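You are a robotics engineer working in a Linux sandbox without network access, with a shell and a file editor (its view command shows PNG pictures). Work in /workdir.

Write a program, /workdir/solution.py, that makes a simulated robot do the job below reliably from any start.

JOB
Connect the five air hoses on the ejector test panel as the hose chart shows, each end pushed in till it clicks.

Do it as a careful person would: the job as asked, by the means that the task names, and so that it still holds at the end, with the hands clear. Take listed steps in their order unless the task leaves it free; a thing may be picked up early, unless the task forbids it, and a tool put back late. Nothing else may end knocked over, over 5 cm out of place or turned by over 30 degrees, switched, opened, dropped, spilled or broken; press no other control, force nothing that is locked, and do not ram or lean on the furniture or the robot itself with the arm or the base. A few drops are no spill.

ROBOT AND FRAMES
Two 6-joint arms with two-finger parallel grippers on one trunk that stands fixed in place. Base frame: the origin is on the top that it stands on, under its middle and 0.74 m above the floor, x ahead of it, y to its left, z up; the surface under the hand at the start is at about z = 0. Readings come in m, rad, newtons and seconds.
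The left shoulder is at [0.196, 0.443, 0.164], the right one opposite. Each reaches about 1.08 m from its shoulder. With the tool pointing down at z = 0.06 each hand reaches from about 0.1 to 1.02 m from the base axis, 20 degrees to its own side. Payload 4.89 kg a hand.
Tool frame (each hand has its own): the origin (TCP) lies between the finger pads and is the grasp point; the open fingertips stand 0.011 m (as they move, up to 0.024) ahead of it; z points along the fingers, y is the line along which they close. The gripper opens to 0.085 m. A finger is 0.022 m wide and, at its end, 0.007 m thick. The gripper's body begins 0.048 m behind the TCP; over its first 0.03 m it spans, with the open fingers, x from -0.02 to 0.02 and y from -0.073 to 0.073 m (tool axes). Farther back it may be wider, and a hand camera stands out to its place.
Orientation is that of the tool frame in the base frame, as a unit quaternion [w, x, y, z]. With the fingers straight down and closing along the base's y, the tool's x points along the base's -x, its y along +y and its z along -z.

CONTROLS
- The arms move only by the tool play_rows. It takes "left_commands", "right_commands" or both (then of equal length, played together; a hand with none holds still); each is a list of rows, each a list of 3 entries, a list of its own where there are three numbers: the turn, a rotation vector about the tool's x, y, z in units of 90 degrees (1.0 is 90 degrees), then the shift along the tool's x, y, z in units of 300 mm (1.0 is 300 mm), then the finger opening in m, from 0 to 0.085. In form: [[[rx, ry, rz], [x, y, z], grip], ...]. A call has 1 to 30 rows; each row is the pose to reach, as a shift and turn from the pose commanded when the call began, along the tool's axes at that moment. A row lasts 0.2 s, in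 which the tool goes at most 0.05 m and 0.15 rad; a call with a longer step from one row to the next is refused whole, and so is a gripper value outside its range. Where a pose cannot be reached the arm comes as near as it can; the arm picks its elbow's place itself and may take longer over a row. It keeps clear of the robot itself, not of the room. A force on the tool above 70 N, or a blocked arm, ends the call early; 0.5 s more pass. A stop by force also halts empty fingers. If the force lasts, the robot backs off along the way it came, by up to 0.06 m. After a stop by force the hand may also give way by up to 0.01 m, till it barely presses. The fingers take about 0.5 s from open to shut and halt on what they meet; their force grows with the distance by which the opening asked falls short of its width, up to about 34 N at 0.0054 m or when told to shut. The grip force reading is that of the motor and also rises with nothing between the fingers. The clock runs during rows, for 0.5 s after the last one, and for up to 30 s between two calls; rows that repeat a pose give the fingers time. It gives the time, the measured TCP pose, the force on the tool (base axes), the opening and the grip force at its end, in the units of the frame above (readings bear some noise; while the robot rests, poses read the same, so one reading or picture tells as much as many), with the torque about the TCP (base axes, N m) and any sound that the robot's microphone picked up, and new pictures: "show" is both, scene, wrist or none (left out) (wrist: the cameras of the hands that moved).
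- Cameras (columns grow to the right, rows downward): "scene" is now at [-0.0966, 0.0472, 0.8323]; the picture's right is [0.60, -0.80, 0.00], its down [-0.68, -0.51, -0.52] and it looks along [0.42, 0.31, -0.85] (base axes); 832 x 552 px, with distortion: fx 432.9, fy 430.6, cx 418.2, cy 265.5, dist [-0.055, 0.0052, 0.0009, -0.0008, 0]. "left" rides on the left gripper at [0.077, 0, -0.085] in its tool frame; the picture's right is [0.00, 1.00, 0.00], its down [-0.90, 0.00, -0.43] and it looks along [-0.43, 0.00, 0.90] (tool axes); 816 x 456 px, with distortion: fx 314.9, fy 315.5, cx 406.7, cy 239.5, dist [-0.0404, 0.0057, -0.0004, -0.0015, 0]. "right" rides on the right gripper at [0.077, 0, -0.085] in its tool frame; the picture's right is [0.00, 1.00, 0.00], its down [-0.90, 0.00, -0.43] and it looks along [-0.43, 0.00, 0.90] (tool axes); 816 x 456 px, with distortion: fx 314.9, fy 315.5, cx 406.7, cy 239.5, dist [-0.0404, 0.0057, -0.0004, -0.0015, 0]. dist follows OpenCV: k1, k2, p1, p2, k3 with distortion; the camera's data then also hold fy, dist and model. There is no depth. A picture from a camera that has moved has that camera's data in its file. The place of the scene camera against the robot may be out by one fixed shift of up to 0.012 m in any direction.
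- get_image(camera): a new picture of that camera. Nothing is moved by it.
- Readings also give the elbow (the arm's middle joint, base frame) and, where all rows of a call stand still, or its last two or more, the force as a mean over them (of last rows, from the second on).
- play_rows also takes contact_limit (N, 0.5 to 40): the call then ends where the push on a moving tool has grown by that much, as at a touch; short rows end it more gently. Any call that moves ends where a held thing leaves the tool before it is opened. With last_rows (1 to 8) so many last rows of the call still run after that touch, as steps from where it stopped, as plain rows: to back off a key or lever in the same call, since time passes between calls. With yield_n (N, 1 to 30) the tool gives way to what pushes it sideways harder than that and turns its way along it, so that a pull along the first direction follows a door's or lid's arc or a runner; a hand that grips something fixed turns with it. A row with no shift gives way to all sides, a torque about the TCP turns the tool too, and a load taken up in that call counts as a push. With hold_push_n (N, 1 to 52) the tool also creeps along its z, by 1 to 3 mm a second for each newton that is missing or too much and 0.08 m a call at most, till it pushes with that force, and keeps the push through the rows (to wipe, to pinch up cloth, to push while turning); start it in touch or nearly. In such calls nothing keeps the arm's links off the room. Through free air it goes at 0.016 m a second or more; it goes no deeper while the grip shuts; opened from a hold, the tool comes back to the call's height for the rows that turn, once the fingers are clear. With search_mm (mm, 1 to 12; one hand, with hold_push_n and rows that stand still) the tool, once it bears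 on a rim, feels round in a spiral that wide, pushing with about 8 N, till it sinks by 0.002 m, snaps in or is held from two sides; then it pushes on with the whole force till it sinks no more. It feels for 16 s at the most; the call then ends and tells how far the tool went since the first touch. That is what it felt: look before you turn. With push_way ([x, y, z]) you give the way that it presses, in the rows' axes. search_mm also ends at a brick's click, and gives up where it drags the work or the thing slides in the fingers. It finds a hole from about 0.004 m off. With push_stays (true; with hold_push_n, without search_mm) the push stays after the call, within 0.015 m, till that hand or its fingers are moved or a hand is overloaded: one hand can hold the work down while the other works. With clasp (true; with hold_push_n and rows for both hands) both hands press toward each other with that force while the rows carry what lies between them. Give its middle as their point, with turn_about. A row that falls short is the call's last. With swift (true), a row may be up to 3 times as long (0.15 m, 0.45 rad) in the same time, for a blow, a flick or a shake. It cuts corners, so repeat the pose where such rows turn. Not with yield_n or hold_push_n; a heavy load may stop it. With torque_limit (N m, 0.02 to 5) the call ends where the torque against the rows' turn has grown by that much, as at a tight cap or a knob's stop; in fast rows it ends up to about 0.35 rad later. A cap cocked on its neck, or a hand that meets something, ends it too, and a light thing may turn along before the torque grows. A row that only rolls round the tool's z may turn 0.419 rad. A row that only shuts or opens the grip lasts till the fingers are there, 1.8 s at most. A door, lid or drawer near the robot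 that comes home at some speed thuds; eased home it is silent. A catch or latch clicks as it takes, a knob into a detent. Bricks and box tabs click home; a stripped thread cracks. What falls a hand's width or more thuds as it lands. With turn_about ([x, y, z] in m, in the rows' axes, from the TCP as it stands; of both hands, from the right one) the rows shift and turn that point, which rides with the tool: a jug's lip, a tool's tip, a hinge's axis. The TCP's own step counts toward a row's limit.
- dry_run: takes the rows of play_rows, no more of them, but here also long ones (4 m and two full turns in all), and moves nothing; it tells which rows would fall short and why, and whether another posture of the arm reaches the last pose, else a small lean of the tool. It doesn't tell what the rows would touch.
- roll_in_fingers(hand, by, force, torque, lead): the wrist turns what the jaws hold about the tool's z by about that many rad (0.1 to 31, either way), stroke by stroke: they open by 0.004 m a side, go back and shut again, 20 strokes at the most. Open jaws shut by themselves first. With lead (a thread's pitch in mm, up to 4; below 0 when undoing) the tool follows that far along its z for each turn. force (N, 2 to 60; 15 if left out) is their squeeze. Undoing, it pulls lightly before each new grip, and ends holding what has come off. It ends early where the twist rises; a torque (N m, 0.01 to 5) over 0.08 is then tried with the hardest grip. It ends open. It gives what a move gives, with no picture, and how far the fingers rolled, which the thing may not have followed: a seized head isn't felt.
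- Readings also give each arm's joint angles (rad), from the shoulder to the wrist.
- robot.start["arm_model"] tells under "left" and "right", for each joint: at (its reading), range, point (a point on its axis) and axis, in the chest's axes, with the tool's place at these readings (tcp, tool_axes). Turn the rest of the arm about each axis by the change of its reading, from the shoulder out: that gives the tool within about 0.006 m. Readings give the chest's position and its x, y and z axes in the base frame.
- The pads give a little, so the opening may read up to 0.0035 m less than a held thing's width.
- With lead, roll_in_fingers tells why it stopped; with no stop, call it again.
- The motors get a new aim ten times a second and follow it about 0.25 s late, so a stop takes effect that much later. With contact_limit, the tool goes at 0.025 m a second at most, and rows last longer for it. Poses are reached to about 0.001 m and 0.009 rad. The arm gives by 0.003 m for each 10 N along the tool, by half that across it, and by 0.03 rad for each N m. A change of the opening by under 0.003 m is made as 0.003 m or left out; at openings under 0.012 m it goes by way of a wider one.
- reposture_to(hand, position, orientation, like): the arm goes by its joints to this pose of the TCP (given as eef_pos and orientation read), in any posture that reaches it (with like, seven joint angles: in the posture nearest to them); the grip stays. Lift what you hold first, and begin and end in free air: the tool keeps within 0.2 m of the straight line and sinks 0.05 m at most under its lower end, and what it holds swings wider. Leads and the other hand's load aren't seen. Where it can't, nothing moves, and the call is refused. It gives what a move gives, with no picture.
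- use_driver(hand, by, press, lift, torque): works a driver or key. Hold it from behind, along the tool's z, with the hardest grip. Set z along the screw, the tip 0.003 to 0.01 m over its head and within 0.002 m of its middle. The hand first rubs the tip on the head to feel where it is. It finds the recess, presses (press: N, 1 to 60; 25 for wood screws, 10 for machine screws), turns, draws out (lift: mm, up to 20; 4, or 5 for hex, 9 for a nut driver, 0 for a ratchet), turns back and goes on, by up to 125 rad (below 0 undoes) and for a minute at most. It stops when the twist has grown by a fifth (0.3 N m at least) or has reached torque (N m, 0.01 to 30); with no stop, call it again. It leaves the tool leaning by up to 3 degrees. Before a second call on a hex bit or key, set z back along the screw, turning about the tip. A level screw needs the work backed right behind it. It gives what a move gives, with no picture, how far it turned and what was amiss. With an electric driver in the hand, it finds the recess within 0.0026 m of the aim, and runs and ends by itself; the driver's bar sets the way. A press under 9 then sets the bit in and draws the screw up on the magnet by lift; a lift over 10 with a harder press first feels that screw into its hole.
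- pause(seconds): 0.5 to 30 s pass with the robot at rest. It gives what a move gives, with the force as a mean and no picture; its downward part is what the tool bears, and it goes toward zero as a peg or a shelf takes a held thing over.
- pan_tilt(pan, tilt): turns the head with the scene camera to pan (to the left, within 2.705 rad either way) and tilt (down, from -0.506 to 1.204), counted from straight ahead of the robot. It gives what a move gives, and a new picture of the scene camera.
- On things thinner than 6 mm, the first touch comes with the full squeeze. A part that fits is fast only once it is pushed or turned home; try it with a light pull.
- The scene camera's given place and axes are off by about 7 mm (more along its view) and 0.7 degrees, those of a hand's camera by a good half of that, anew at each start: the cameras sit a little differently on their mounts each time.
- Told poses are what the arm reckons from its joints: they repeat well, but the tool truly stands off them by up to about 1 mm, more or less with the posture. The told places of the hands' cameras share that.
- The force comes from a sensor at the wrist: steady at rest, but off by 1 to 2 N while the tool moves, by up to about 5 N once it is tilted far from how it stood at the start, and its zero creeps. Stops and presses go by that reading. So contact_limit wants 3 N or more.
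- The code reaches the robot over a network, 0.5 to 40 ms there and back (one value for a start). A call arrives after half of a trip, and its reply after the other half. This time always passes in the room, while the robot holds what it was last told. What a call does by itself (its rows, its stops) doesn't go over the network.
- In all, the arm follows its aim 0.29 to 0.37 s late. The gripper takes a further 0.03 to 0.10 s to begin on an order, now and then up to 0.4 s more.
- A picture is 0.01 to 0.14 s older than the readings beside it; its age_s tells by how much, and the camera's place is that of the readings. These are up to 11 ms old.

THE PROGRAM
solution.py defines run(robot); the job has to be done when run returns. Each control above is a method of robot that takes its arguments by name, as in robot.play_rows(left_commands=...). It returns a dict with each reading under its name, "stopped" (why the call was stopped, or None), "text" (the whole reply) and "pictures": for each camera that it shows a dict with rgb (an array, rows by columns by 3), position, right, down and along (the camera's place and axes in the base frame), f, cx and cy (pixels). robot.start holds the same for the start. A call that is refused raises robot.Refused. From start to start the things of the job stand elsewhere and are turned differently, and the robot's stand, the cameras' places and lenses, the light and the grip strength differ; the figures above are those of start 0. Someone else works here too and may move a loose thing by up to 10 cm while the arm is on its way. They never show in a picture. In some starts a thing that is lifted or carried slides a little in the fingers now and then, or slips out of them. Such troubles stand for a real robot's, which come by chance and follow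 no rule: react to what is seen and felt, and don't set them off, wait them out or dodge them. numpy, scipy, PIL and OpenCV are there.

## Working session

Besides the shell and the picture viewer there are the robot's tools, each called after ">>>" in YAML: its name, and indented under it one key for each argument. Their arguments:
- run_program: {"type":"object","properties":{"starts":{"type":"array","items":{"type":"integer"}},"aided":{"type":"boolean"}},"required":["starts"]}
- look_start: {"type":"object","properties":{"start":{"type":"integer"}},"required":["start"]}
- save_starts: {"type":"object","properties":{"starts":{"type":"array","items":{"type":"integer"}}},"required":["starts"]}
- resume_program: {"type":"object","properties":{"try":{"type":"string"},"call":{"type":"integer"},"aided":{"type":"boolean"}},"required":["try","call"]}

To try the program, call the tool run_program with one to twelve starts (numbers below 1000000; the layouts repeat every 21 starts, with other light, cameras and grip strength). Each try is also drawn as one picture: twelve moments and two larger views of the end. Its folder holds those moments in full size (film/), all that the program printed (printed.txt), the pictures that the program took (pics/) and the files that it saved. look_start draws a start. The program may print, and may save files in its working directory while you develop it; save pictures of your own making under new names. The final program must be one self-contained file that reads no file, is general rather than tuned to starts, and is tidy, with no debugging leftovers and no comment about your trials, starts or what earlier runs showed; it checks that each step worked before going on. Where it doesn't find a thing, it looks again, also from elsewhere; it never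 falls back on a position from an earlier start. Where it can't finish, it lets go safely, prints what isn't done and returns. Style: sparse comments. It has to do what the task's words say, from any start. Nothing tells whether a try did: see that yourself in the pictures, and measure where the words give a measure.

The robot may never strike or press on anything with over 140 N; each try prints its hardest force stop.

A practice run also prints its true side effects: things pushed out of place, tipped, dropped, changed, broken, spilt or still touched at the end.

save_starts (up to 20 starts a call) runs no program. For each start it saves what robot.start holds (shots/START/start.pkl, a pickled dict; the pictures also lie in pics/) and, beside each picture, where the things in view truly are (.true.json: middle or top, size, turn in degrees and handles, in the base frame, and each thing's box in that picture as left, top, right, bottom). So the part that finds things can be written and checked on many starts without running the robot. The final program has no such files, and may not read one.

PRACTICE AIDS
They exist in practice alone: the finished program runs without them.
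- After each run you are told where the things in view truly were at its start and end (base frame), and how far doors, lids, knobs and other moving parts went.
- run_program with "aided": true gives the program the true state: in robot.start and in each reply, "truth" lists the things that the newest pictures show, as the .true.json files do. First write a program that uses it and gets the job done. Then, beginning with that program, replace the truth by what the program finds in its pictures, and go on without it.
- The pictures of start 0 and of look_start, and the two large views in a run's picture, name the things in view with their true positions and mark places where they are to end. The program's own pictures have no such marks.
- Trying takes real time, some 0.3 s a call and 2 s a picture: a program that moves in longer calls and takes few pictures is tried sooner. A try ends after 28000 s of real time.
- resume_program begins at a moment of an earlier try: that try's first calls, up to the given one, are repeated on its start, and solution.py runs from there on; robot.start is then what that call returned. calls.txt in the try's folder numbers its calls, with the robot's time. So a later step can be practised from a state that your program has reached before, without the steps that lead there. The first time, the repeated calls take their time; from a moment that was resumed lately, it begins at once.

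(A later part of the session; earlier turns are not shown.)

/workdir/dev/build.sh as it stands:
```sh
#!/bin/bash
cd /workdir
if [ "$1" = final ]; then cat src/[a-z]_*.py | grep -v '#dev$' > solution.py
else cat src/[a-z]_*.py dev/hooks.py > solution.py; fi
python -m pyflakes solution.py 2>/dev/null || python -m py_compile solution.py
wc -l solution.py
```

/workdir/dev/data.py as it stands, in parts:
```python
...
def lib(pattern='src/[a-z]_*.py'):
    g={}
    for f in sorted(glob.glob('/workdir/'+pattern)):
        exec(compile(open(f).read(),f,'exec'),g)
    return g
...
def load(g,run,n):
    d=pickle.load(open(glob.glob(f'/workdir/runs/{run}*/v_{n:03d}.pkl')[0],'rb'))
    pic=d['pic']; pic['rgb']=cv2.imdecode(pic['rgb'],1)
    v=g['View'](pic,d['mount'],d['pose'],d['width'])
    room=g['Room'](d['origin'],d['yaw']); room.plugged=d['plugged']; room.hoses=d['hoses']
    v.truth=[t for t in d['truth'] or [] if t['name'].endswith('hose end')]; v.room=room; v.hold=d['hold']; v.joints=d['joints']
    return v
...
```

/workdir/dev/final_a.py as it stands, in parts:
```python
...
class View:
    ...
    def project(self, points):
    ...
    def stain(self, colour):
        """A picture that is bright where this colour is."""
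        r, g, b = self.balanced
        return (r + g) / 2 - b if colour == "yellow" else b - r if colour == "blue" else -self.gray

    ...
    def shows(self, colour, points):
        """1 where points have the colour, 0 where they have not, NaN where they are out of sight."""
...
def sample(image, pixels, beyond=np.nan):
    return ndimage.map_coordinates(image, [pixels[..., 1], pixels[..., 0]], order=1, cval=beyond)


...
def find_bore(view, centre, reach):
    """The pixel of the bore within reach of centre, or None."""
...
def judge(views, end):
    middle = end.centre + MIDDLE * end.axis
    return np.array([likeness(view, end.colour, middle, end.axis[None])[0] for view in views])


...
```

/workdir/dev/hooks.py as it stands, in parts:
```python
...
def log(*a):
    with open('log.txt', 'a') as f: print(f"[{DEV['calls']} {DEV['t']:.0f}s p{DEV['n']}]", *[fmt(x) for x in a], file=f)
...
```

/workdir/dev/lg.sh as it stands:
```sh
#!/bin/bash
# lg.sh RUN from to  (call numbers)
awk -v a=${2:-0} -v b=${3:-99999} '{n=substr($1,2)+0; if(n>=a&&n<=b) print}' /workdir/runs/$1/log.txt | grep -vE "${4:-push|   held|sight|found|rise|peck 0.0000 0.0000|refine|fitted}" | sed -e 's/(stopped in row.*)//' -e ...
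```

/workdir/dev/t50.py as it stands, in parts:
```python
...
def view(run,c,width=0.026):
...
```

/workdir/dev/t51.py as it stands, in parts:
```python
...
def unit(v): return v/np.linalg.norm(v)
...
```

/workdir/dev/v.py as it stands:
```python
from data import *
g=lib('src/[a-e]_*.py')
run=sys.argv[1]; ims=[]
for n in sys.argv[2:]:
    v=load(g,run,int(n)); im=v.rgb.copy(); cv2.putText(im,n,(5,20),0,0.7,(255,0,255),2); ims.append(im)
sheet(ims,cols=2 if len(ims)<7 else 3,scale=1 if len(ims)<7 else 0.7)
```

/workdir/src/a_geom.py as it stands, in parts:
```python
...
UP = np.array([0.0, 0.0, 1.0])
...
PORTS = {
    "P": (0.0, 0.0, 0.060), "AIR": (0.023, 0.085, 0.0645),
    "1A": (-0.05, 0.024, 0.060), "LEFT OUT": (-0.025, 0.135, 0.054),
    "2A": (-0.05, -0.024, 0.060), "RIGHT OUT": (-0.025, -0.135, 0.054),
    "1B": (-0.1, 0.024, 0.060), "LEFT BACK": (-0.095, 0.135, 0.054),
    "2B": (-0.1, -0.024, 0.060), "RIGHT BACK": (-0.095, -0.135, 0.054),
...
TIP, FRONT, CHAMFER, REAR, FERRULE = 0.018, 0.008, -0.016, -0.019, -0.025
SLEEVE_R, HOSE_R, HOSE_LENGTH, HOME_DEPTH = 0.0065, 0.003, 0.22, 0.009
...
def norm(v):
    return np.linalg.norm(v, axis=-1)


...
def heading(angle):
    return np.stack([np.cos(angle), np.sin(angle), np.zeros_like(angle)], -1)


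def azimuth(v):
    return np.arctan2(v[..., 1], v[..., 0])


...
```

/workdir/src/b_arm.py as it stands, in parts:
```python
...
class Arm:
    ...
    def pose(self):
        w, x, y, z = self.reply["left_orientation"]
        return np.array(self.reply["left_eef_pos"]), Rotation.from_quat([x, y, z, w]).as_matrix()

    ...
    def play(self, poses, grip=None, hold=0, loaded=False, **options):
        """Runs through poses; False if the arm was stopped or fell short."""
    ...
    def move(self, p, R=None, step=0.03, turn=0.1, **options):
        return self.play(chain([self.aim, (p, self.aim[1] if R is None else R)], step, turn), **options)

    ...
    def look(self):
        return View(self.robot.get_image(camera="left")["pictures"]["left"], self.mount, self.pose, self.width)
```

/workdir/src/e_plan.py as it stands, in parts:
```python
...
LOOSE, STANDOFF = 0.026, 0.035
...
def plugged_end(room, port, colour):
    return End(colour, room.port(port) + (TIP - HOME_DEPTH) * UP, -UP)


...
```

```bash
cd /workdir; grep -E "SETBACK|FORCED|pop|STEP|inspect .* True (True|False)|barred|draw" runs/061_start2113/log.txt | cut -c1-160
```

```text
[13 25s p6] STEP (yellow, (1B, LEFT BACK)) () 0
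[35 88s p13] FORCED drop turning place
[43 105s p15] SETBACK the end slipped out of the fingers
[45 108s p15] STEP (yellow, (1B, LEFT BACK)) () 1
[107 248s p29] STEP (yellow, (2B, RIGHT BACK)) (2B) 0
[157 326s p41] STEP (yellow, (1B, LEFT BACK)) () 1
[228 462s p57] STEP (yellow, (1B, LEFT BACK)) (1B) 0
[248 495s p64] FORCED drop second
[250 499s p64] SETBACK the end slipped out of the fingers
[257 516s p64] STEP (yellow, (1B, LEFT BACK)) (1B) 1
[301 589s p76] STEP (blue, (1A, LEFT OUT)) () 0
[355 703s p89] STEP (blue, (2A, RIGHT OUT)) (2A) 0
[382 750s p99] FORCED drop over port
[385 755s p99] SETBACK the end slipped out of the fingers
[388 761s p99] STEP (blue, (2A, RIGHT OUT)) (2A) 1
[448 851s p111] STEP (blue, (1A, LEFT OUT)) () 0
[510 975s p127] STEP (blue, (1A, LEFT OUT)) (1A) 0
[559 1052s p139] STEP (black, (P, AIR)) () 0
[615 1168s p152] STEP (black, (P, AIR)) (AIR) 0
[680 1283s p171]   inspect P True False [-0.0621  0.2295 -2.2027] [0.52 0.94 0.62 0.62]
[680 1283s p171] STEP (black, (P, AIR)) (AIR) 0
[700 1319s p178] SETBACK the black hose caught on something
[704 1330s p178] STEP (black, (P, AIR)) (AIR) 1
[723 1357s p185] SETBACK the black hose caught on something
[727 1368s p185] STEP (black, (P, AIR)) (AIR) 2
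[740 1390s p189]     draw -0.0115 [-1.906   0.8163  0.2634] 0.0129 set()
[741 1393s p189]       !! None (heard: pop) [0.4065 0.486  0.1127] F [-0.09  0.63  0.26] M [ 0.   -0.01  0.02]
[741 1393s p189]     draw 0.0120 [-0.3072  0.6147 -0.5139] 0.0129 {'pop'}
[742 1400s p189]    rise barred [0.4045 0.486  0.2707] [-0.5069 -1.6332 -4.4587]
[744 1416s p189]    rise barred [0.3977 0.503  0.2634] [ 0.0093 -2.1279 -3.0762]
[746 1431s p189]    rise barred [0.4266 0.4862 0.2699] [-1.0017 -2.1309 -3.9652]
[748 1447s p189]    rise barred [0.4163 0.5028 0.2656] [-0.6901 -2.5281 -3.1765]
[750 1466s p189]       !! None (heard: pop) [0.4082 0.487  0.3811] F [-0.1  0.5  0.4] M [-0.02 -0.07  0.04]
[758 1493s p189] SETBACK the black hose caught on something
[775 1520s p197] STEP (yellow, (2B, RIGHT BACK)) (2B, RIGHT BACK) 0
[781 1532s p200] SETBACK the yellow end has moved
[783 1539s p200] STEP (yellow, (2B, RIGHT BACK)) (2B, RIGHT BACK) 1
[796 1565s p204]     draw -0.0110 [-3.8143 11.1587 -4.2017] 0.0129 set()
[797 1568s p204]       !! None (heard: pop, pop) [0.2665 0.3617 0.1042] F [-0.07 -1.14  0.31] M [0.   0.04 0.03]
[797 1568s p204]     draw 0.0120 [  0.8222   6.8192 -11.1313] 0.0129 {'pop'}
[801 1579s p204] SETBACK the yellow end is stuck in 2B
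```

```bash
cd /workdir; grep -E "pop|inspect RIGHT BACK|snap\)" runs/061_start2101/log.txt | cut -c1-150 | sed -n 3,12p; cd dev; cat > insp.py <<'EOF'
from data import *
g=lib('src/[a-e]_*.py'); globals().update(g)
sets=[]
for f in sorted(glob.glob('/workdir/runs/04[357]_*/log.txt')+glob.glob('/workdir/runs/059*/log.txt')+glob.glob('/workdir/runs/06[01]*/log.txt')):
    run=f.split('/')[-2]
    for n in sorted({int(m) for m in re.findall(r'p(\d+)\]   inspect',open(f).read())}):
        sets.append((run,n))
pickle.dump(sets,open('insp_sets.pkl','wb'))
print(len(sets))
def front(view,end,port):
    toward=unit((view.eye-port)*[1,1,0]); side=np.cross(UP,toward)
    lifts=np.arange(-0.004,0.0101,0.00025)
    rim=end.centre-FRONT*UP+(SLEEVE_R-0.0003)*heading(azimuth(toward)+np.linspace(-0.6,0.6,7))
    pts=rim+lifts[:,None,None]*UP
    if np.isnan(view.shows(end.colour,pts)).any(): return None
    prof=sample(view.stain(end.colour),view.project(pts)).mean(1)
    gr=ndimage.gaussian_filter1d(prof,2,order=1,mode='nearest')
    k=gr.argmax()
    body=view.shows(end.colour,rim+(lifts[k]+np.array([0.004,0.008,0.012]))[:,None,None]*UP).mean()
    below=view.shows(end.colour,rim+(lifts[k]-0.003)*UP).mean()
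    return lifts[k]*1000,gr[k],body,below,unit(view.eye-port)[2]
rows=[]
for run,n in sets:
    views=[load(g,run,k) for k in range(n-3,n+1)]
    room=views[-1].room
    truth=[t for v in views for t in v.truth]
    for port,colour in room.plugged.items():
        end=plugged_end(room,port,colour)
        ts=[t for t in truth if norm(np.array(t['centre'])-end.centre)<0.012]
        tdz=1000*(ts[0]['centre'][2]-PORTS[port][2]-0.009) if ts else np.nan
        bores=[find_bore(v,room.port(port),0.001) is not None for v in views]
        rows.append(dict(run=run,n=n,port=port,colour=colour,tdz=tdz,bores=bores,like=judge(views,end),front=[front(v,end,room.port(port)) for v in views]))
pickle.dump(rows,open('insp_rows.pkl','wb'))
EOF
time python insp.py
cat > /tmp/a.py <<'EOF'
import pickle,numpy as np
np.set_printoptions(precision=2,suppress=True)
rows=pickle.load(open('/workdir/dev/insp_rows.pkl','rb'))
print(len(rows))
for r in rows:
    if any(r['bores']) or not (r['tdz']<1.9): print(r['run'],r['n'],r['port'],'tdz %.0f'%r['tdz'],np.array(r['bores'])*1,r['like'],[f and tuple(np.round([f[0],f[2],f[3],f[4]],1).tolist()) for f in r['front']])
EOF
python /tmp/a.py | cut -c1-220
```

```text
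[225 453s p60]       !! None (heard: snap) [0.2836 0.2816 0.0815] F [3.41 0.87 8.88] M [ 0.06  0.3  -0.15]
[325 654s p76]       !! None (heard: snap) [0.2838 0.3785 0.0871] F [-0.08  1.82 10.01] M [-0.03  0.24  0.04]
[388 786s p92]       !! None (heard: snap) [0.3326 0.2521 0.0812] F [-0.73  1.39 11.81] M [-0.02 -0.37 -0.27]
[465 930s p108]       !! None (heard: snap) [0.3243 0.3915 0.0879] F [ 1.51 -1.73  9.56] M [ 0.06  0.25 -0.13]
[533 1067s p127]       !! None (heard: snap) [0.3374 0.4199 0.087 ] F [-0.45  3.28  8.88] M [-0.12  0.12  0.1 ]
[573 1129s p136]       !! None (heard: snap) [0.3472 0.5501 0.0826] F [ 3.97  0.09 10.28] M [ 0.23  0.16 -0.14]
[635 1261s p152]       !! None (heard: snap) [0.3787 0.4166 0.0865] F [ 1.99 -1.1   9.51] M [ 0.05  0.32 -0.16]
[682 1340s p161]       !! None (heard: snap) [0.4066 0.4902 0.0906] F [ 2.71 -1.19 12.03] M [-0.04  0.03  0.06]
[700 1371s p168]   inspect RIGHT BACK False True [-0.787   1.0576  2.3629] [0.96 0.96 0.98 0.83]
45
387
043_start130 100 2B tdz 2 [0 0 0 0] [0.86 0.87 0.89 0.91] [(2.0, 1.0, 0.0, 0.9), (1.5, 1.0, 0.1, 0.8), (0.5, 1.0, 0.1, 0.8), (1.0, 1.0, 1.0, 1.0)]
043_start130 100 RIGHT BACK tdz nan [1 0 1 1] [ 0.    0.    0.   -0.14] [(3.0, 0.0, 0.0, 1.0), (3.3, 0.0, 0.0, 0.9), (9.0, 0.0, 0.0, 0.7), (0.0, 0.0, 0.0, 0.9)]
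043_start130 122 2B tdz 2 [0 0 0 0] [0.42 0.45 0.61 0.58] [(0.8, 1.0, 0.0, 0.7), (1.3, 1.0, 0.0, 0.7), (0.5, 1.0, 0.9, 1.0), (9.0, 1.0, 0.0, 0.8)]
043_start130 122 2A tdz nan [1 1 0 1] [ 0.    0.    0.46 -0.02] [(2.3, 0.0, 0.0, 0.8), (1.8, 0.0, 0.0, 0.7), (8.8, 0.2, 0.1, 1.0), (2.5, 0.0, 0.0, 0.9)]
043_start130 161 2B tdz 2 [0 0 0 0] [0.77 0.58 0.62 0.71] [(1.0, 1.0, 0.0, 0.7), (1.5, 1.0, 0.3, 0.6), (0.8, 1.0, 0.6, 1.0), (0.8, 1.0, 0.0, 0.8)]
043_start130 161 1A tdz 2 [0 0 0 0] [0.82 0.87 0.85 0.8 ] [(2.0, 1.0, 0.0, 0.8), (2.3, 1.0, 0.0, 0.8), (-2.5, 1.0, 0.7, 1.0), (2.0, 1.0, 0.0, 0.8)]
043_start130 168 2B tdz 2 [0 0 0 0] [0.79 0.55 0.66 0.73] [(0.8, 1.0, 0.0, 0.7), (1.3, 1.0, 0.1, 0.6), (1.5, 1.0, 0.6, 1.0), (0.5, 1.0, 0.0, 0.8)]
043_start130 168 1A tdz 2 [0 0 0 0] [0.86 0.88 0.71 0.74] [(1.8, 1.0, 0.0, 0.8), (2.3, 1.0, 0.0, 0.8), (-2.2, 1.0, 0.9, 1.0), (2.0, 1.0, 0.0, 0.8)]
043_start130 175 1A tdz nan [1 1 1 1] [0. 0. 0. 0.] [(2.5, 0.0, 0.0, 0.8), (7.3, 0.0, 0.0, 0.9), (4.5, 0.0, 0.0, 1.0), (4.5, 0.0, 0.0, 0.9)]
043_start130 175 LEFT OUT tdz nan [1 1 1 0] [ 0.  0.  0. nan] [(4.5, 0.0, 0.0, 0.9), (3.8, 0.0, 0.0, 0.8), (4.3, 0.0, 0.0, 0.9), None]
043_start146 60 LEFT BACK tdz nan [1 1 1 1] [ 0.    0.    0.   -0.06] [(3.5, 0.0, 0.0, 0.9), (7.5, 0.0, 0.0, 0.8), (7.3, 0.0, 0.0, 1.0), (-0.5, 0.0, 0.0, 0.7)]
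043_start146 176 P tdz 0 [0 0 0 1] [0.38 0.7  0.91 0.13] [(0.3, 1.0, 0.0, 0.9), (-0.7, 1.0, 0.0, 0.8), (4.0, 0.8, 0.4, 1.0), (0.5, 0.6, 0.0, 0.8)]
059_start1009 201 P tdz 0 [0 0 0 1] [0.8  0.53 0.71 0.91] [(-0.2, 1.0, 0.4, 0.8), (-0.2, 1.0, 0.0, 0.8), (0.5, 1.0, 0.0, 0.9), (-1.0, 1.0, 0.0, 1.0)]
060_start2115 152 P tdz 2 [0 0 0 0] [0.43 0.43 0.85 0.28] [(4.3, 1.0, 1.0, 0.9), (1.8, 1.0, 0.1, 0.9), (3.8, 1.0, 0.1, 1.0), (2.3, 0.6, 0.0, 0.8)]
061_start2101 168 RIGHT BACK tdz 4 [0 0 0 0] [0.77 0.74 0.88 0.79] [(2.5, 1.0, 0.0, 0.6), (3.0, 1.0, 0.0, 0.7), (2.3, 1.0, 0.1, 0.8), (2.8, 1.0, 0.6, 0.9)]
061_start2102 98 RIGHT BACK tdz 3 [0 0 0 0] [0.85 0.68 0.73 0.38] [(4.5, 1.0, 0.0, 0.7), (4.3, 1.0, 0.0, 0.6), (9.0, 0.4, 0.0, 1.0), (2.3, 1.0, 0.3, 0.9)]
061_start2102 98 2A tdz nan [1 1 1 1] [0. 0. 0. 0.] [(3.8, 0.0, 0.0, 0.8), (4.0, 0.0, 0.0, 0.8), (3.5, 0.0, 0.0, 0.9), (10.0, 0.0, 0.0, 1.0)]
061_start2102 187 RIGHT BACK tdz 4 [1 0 0 0] [0.34 0.75 0.9  0.7 ] [(3.8, 0.3, 0.0, 0.6), (4.5, 1.0, 0.0, 0.7), (4.5, 1.0, 0.0, 0.7), (3.8, 1.0, 0.0, 0.9)]
061_start2113 171 1B tdz 2 [0 0 0 0] [0.73 0.66 0.32 0.86] [(-1.2, 1.0, 0.0, 0.9), (6.3, 1.0, 0.4, 0.7), (0.5, 0.4, 0.0, 0.7), (0.8, 1.0, 1.0, 1.0)]
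061_start2113 171 P tdz 0 [1 0 0 0] [0.39 0.74 0.54 0.46] [(-2.0, 0.6, 0.0, 0.8), (-1.0, 1.0, 0.0, 0.9), (-1.5, 1.0, 0.0, 0.9), (0.0, 0.5, 0.0, 1.0)]
061_start2113 193 1B tdz 2 [0 0 0 0] [0.89 0.79 0.64 0.72] [(-1.2, 1.0, 0.0, 0.9), (2.8, 1.0, 1.0, 1.0), (0.8, 0.7, 0.0, 0.8), (1.3, 0.6, 0.0, 0.7)]
061_start2113 197 1B tdz 2 [0 0 0 0] [0.94 0.54 0.74 0.87] [(1.3, 1.0, 0.4, 0.7), (0.3, 0.6, 0.1, 0.8), (5.0, 1.0, 0.0, 0.7), (-2.0, 1.0, 1.0, 1.0)]
061_start2117 108 2B tdz 2 [0 0 0 0] [0.87 0.79 0.8  0.86] [(2.8, 1.0, 0.0, 0.8), (2.3, 1.0, 0.0, 0.8), (-3.0, 1.0, 1.0, 1.0), (3.0, 1.0, 0.0, 0.8)]
061_start2117 108 RIGHT OUT tdz nan [1 1 1 1] [ 0.   -0.01  0.    0.  ] [(9.3, 0.0, 0.0, 1.0), (4.8, 0.0, 0.0, 0.9), (8.8, 0.0, 0.0, 0.9), (4.3, 0.0, 0.0, 0.8)]
061_start2117 190 2B tdz 2 [0 0 0 0] [0.86 0.68 0.95 0.85] [(2.3, 1.0, 0.1, 0.7), (3.3, 1.0, 0.4, 1.0), (2.8, 1.0, 0.0, 0.7), (2.8, 1.0, 0.0, 0.9)]
real	0m12.079s
user	0m20.145s
sys	0m0.408s
```

```bash
cd /workdir; cat > /tmp/s.py <<'EOF'
arm.idle = [(arm.pose[1], arm.force)]
log('width', arm.width, arm.pose[0])
arm.look()
arm.play([], grip=LOOSE + 0.006, hold=3)
arm.look()
arm.move(arm.aim[0] + 0.05 * UP, step=0.005, contact_limit=3.5)
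log(arm.pose[0], arm.load)
arm.look()
cv2.imwrite('scene.png', robot.get_image(camera='scene')['pictures']['scene']['rgb'][:, :, ::-1])
EOF
python dev/resume.py 061_start2101 67 /tmp/s.py; dev/lg.sh 061_start2101 240 256 'push|sight|found' 150; sed -n 250,256p runs/061_start2101/calls.txt
```

```text
1950 solution.py
[241 485s p66]   standoff [0.3209 0.1008 0.0157] [ 0.1725 -0.4926 -0.853 ] (0.8491, 0.9444, 0.4444) err [-0.1 -2.2 -0.3] yaw -71/-13.0 tilt 31.5/32
[241 485s p66]   standoff alone [0.3226 0.1036 0.0131] [ 0.2044 -0.4436 -0.8726] 1.0000 err [ 1.6  0.6 -2.9] yaw -65/-13.0 tilt 29.2/32
[246 492s p66]   closed 0.0129 34.2000 [-1.46  0.51  1.01] [ 0.     -0.0001  0.    ]
[246 492s p66]   hold ([-0.0004  0.      0.0223], 0.6079)
[247 492s p67]    held err [-0.1 -1.5  0.3] yaw -72/-13.0 tilt 31.8/32
[248 496s p67]       carry [0.3201 0.1284 0.0816] [-0.4067 -0.1046 -0.0764] 0.4269
[249 498s p67]       carry [0.3266 0.1636 0.1216] [ 0.4518  0.0827 -0.5344] 0.7046
[250 501s p67]       carry [0.3698 0.2028 0.1218] [ 0.0857  0.1381 -0.0142] 0.1632
[251 504s p67]       carry [0.389  0.2585 0.1215] [ 0.6348 -0.3891 -0.0229] 0.7449
[251 504s p67] FORCED drop second
[253 513s p67] SETBACK the end slipped out of the fingers
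[255 518s p67]       !! stopped in row 9 (left hand): the force on th () [0.3886 0.2592 0.193 ] F [-3.8  1.  -0.5] M [-0.13 -0.44 -0.23]
[255 518s p67]    rise barred [0.3886 0.2592 0.193 ] [-1.1775 -0.3372 -0.9526]
[256 520s p67]       !! stopped in row 2 (left hand): the force on th () [0.3885 0.2581 0.2055] F [-3.   1.6 -0.8] M [-0.27 -0.32 -0.11]
[256 520s p67]    rise barred [0.3885 0.2581 0.2055] [-0.3775  0.2628 -1.2526]
250 498.4 s play_rows
251 501.4 s play_rows
252 504.4 s play_rows
253 506.6 s play_rows
254 512.9 s play_rows
255 514.5 s play_rows
256 518.4 s play_rows
```

>>> resume_program:
  try: "061_start2101"
  call: 252
  aided: true

```text
start 2101: the program ran to its end; ended at 509 s after 6 calls; force stops 0; side effects: hose yellow one b is still touched; picture: runs/062_start2101/film.png
truly, at the start (base frame, m): black hose middle [0.263, 0.656, 0.005]; black hose end middle [0.151, 0.582, 0.007], turned 123.0 degrees; black hose end middle [0.379, 0.723, 0.008], turned 120.0 degrees; blue hose middle [0.267, 0.654, 0.007]; blue hose end middle [0.158, 0.731, 0.006], turned -126.0 degrees; blue hose end middle [0.386, 0.59, 0.006], turned -117.0 degrees; yellow hose middle [0.343, 0.68, 0.009]; yellow hose end middle [0.214, 0.716, 0.007], turned -110.0 degrees; yellow hose end middle [0.475, 0.655, 0.006], turned -101.0 degrees; blue hose middle [0.499, 0.121, 0.004]; blue hose end middle [0.365, 0.121, 0.006], turned -89.0 degrees; blue hose end middle [0.633, 0.129, 0.006], turned -88.0 degrees; yellow hose middle [0.29, 0.132, 0.004]; yellow hose end middle [0.165, 0.18, 0.007], turned -109.0 degrees; yellow hose end middle [0.417, 0.089, 0.007], turned -109.0 degrees; yellow cloth middle [0.344, -0.187, 0.021], its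 own corners [[0.382, -0.146, 0.055], [0.292, -0.112, 0.03], [0.294, -0.246, 0.005], [0.382, -0.28, 0.014]], 29% lying open
truly, at the end (base frame, m): black hose middle [0.262, 0.657, 0.006]; black hose end middle [0.149, 0.585, 0.007], turned 122.0 degrees; black hose end middle [0.378, 0.726, 0.007], turned 123.0 degrees; blue hose middle [0.267, 0.654, 0.007]; blue hose end middle [0.385, 0.59, 0.006], turned -117.0 degrees; yellow hose middle [0.35, 0.257, 0.155]; yellow hose end middle [0.449, 0.218, 0.141], turned 66.0 degrees; yellow hose end middle [0.277, 0.268, 0.063], turned 56.0 degrees; blue hose middle [0.499, 0.121, 0.004]; blue hose end middle [0.365, 0.12, 0.007], turned -89.0 degrees; blue hose end middle [0.633, 0.128, 0.007], turned -88.0 degrees; yellow hose middle [0.27, 0.481, 0.137]; yellow hose end middle [0.27, 0.426, 0.069], turned 74.0 degrees; yellow hose end middle [0.275, 0.537, 0.064], turned -65.0 degrees; hose chart middle [0.642, 0.402, 0.133], turned -90.0 degrees; yellow cloth middle [0.344, -0.187, 0.021], its own corners [[0.382, -0.146, 0.055], [0.292, -0.112, 0.03], [0.294, -0.246, 0.005], [0.382, -0.28, 0.014]], 29% lying open
```

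```bash
cd /workdir/dev; cat ../runs/062_start2101/log.txt; python v.py 062_start2101 1 2 3; python -c "
import cv2,numpy as np
a=cv2.imread('m1.png'); s=cv2.imread('../runs/062_start2101/scene.png')[150:378,300:708]
a[456:,816:]=cv2.resize(s,(816,456)); cv2.imwrite('m1.png',a)"
```

```text
[0 0s p0] width 0.0129 [0.3889 0.2586 0.1215]
[4 509s p2] [0.3888 0.2591 0.1706] [-1.5284  0.9161 -1.7963]
```

View /workdir/dev/m1.png

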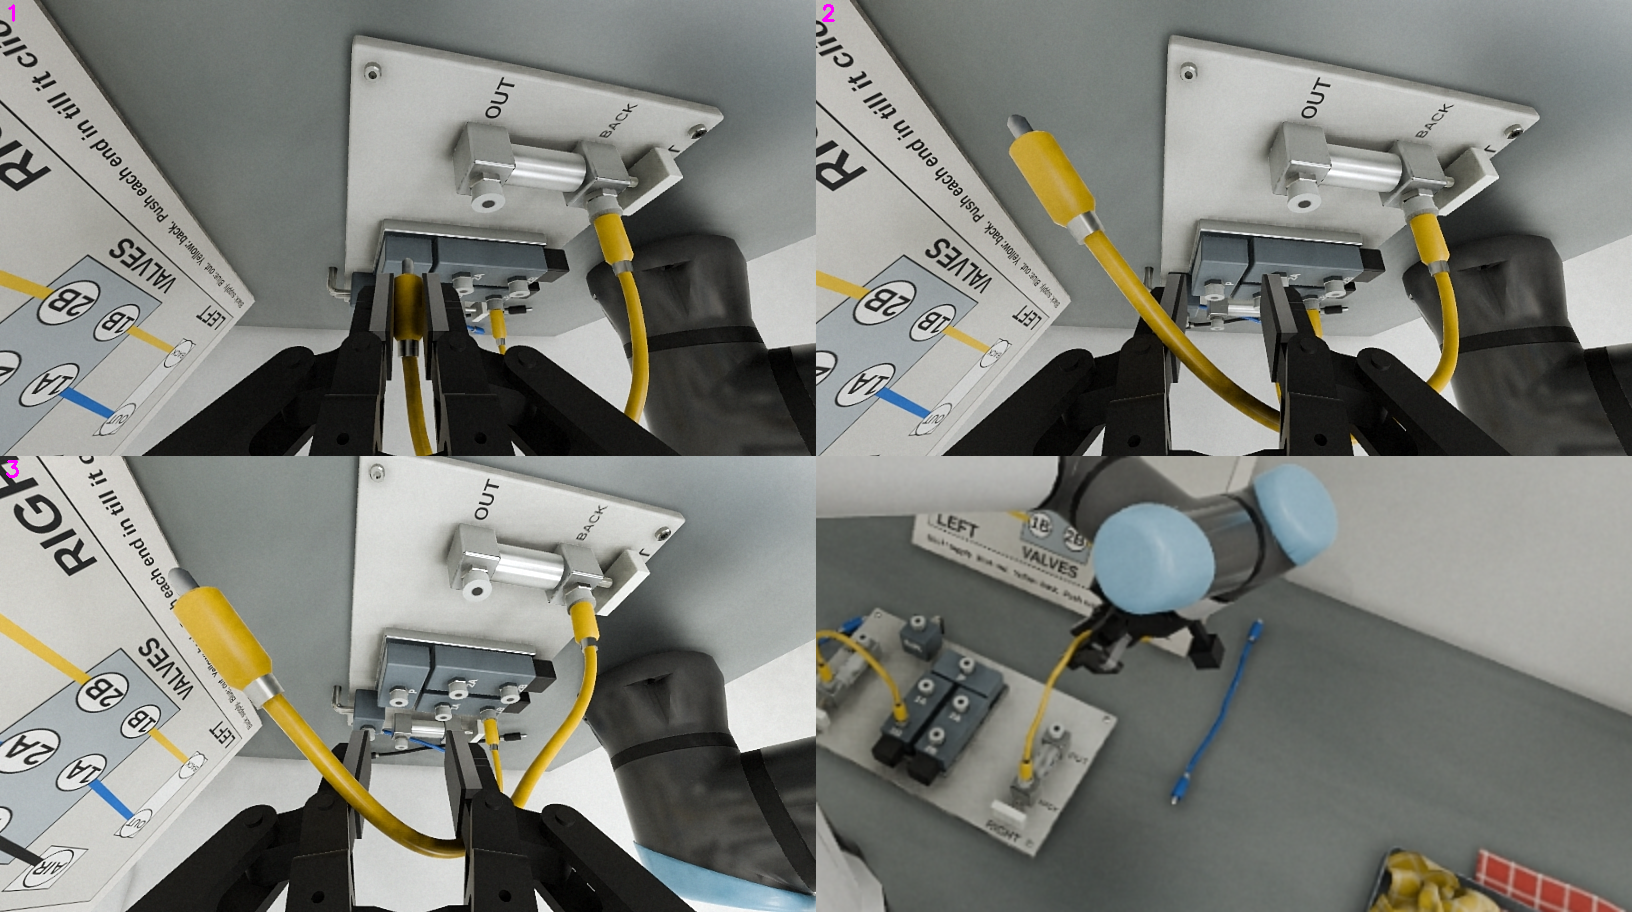

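```bash
cd /workdir; cat > /tmp/a.py <<'EOF'
import pickle,numpy as np
np.set_printoptions(precision=2,suppress=True)
rows=pickle.load(open('/workdir/dev/insp_rows.pkl','rb'))
for smax in (0.85,0.92):
    out=[];few=0
    for r in rows:
        if np.isnan(r['tdz']): continue
        good=[f[0] for f in r['front'] if f and f[2]>0.9 and f[3]<0.2 and f[4]<smax]
        if len(good)<2: few+=1; continue
        out.append((round(r['tdz']*2)/2,np.median(good),sorted(good)[-2],r['colour']))
    print('smax',smax,'few',few,'n',len(out))
    for t in sorted({o[0] for o in out}):
        m=np.array([o[1:3] for o in out if o[0]==t]); print('  truth',t,len(m),'median est: mean %.2f sd %.2f max %.2f'%(m[:,0].mean(),m[:,0].std(),m[:,0].max()),' 2nd highest: mean %.2f max %.2f min %.2f'%(m[:,1].mean(),m[:,1].max(),m[:,1].min()))
    for c in ('yellow','blue','black'):
        e=np.array([o[1]-o[0] for o in out if o[3]==c]); print('  ',c,len(e),e.mean().round(2),e.std().round(2))
EOF
python /tmp/a.py
```

```text
smax 0.85 few 152 n 228
  truth -0.5 11 median est: mean -0.18 sd 0.57 max 0.63  2nd highest: mean -0.61 max 0.50 min -2.75
  truth 0.0 119 median est: mean -0.10 sd 0.63 max 1.75  2nd highest: mean -0.30 max 1.75 min -2.25
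  truth 0.5 5 median est: mean 0.43 sd 0.78 max 1.25  2nd highest: mean 0.05 max 1.00 min -1.00
  truth 1.0 82 median est: mean 0.52 sd 0.83 max 3.00  2nd highest: mean 0.30 max 1.75 min -1.75
  truth 2.0 8 median est: mean 1.64 sd 0.72 max 2.75  2nd highest: mean 1.53 max 2.75 min 0.50
  truth 3.0 1 median est: mean 4.38 sd 0.00 max 4.38  2nd highest: mean 4.25 max 4.25 min 4.25
  truth 4.0 2 median est: mean 3.50 sd 1.00 max 4.50  2nd highest: mean 3.50 max 4.50 min 2.50
   yellow 101 -0.27 0.71
   blue 109 -0.24 0.79
   black 18 0.19 0.64
smax 0.92 few 92 n 288
  truth -0.5 20 median est: mean -0.06 sd 0.55 max 0.88  2nd highest: mean -0.21 max 0.75 min -1.50
  truth 0.0 152 median est: mean -0.01 sd 0.70 max 3.88  2nd highest: mean -0.22 max 1.75 min -3.50
  truth 0.5 9 median est: mean 0.57 sd 0.98 max 2.50  2nd highest: mean 0.25 max 2.00 min -0.75
  truth 1.0 96 median est: mean 0.63 sd 1.04 max 5.63  2nd highest: mean 0.41 max 2.50 min -3.25
  truth 2.0 8 median est: mean 1.70 sd 0.68 max 2.75  2nd highest: mean 1.66 max 2.75 min 0.75
  truth 3.0 1 median est: mean 4.38 sd 0.00 max 4.38  2nd highest: mean 4.25 max 4.25 min 4.25
  truth 4.0 2 median est: mean 3.50 sd 1.00 max 4.50  2nd highest: mean 3.50 max 4.50 min 2.50
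   yellow 118 -0.09 0.97
   blue 124 -0.19 0.72
   black 46 0.1 0.9
```

```bash
cd /workdir; ls; ls dev; wc -l src/*; cat dev/build.sh
```

```text
__pycache__
dev
pics
runs
shots
solution.py
src
start0
base.py
bias.py
build.sh
cam.py
data.py
ed.py
final_a.py
force1.py
force2.py
held.py
held2.py
hooks.py
insp.py
insp_rows.pkl
insp_sets.pkl
kin.py
lg.sh
m1.png
m2.png
m3.png
m_chart.png
m_l.png
m_r.png
m_w12.png
m_w4.png
mont.py
moved.py
p.py
resume.py
rs.py
s1.py
seats.txt
show.py
snap045
snap046
sum.sh
survey.py
sw.py
t1.py
t10.py
t11.py
t12.py
t13.py
t14.py
t15.py
t16.py
t17.py
t18.py
t19.py
t2.py
t20.py
t21.py
t22.py
t23.py
t24.py
t25.py
t26.py
t27.py
t28.py
t3.py
t30.py
t31.py
t32.py
t4.py
t40.py
t41.py
t42.py
t43.py
t44.py
t45.py
t5.py
t50.py
t51.py
t52.py
t53.py
t54.py
t6.py
t7.py
t8.py
t9.py
v.py
zf.py
  326 src/a_geom.py
  103 src/b_arm.py
  192 src/c_view.py
  243 src/d_find.py
  320 src/e_plan.py
  709 src/f_job.py
 1893 total
#!/bin/bash
cd /workdir
if [ "$1" = final ]; then cat src/[a-z]_*.py | grep -v '#dev$' > solution.py
else cat src/[a-z]_*.py dev/hooks.py > solution.py; fi
python -m pyflakes solution.py 2>/dev/null || python -m py_compile solution.py
wc -l solution.py
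```

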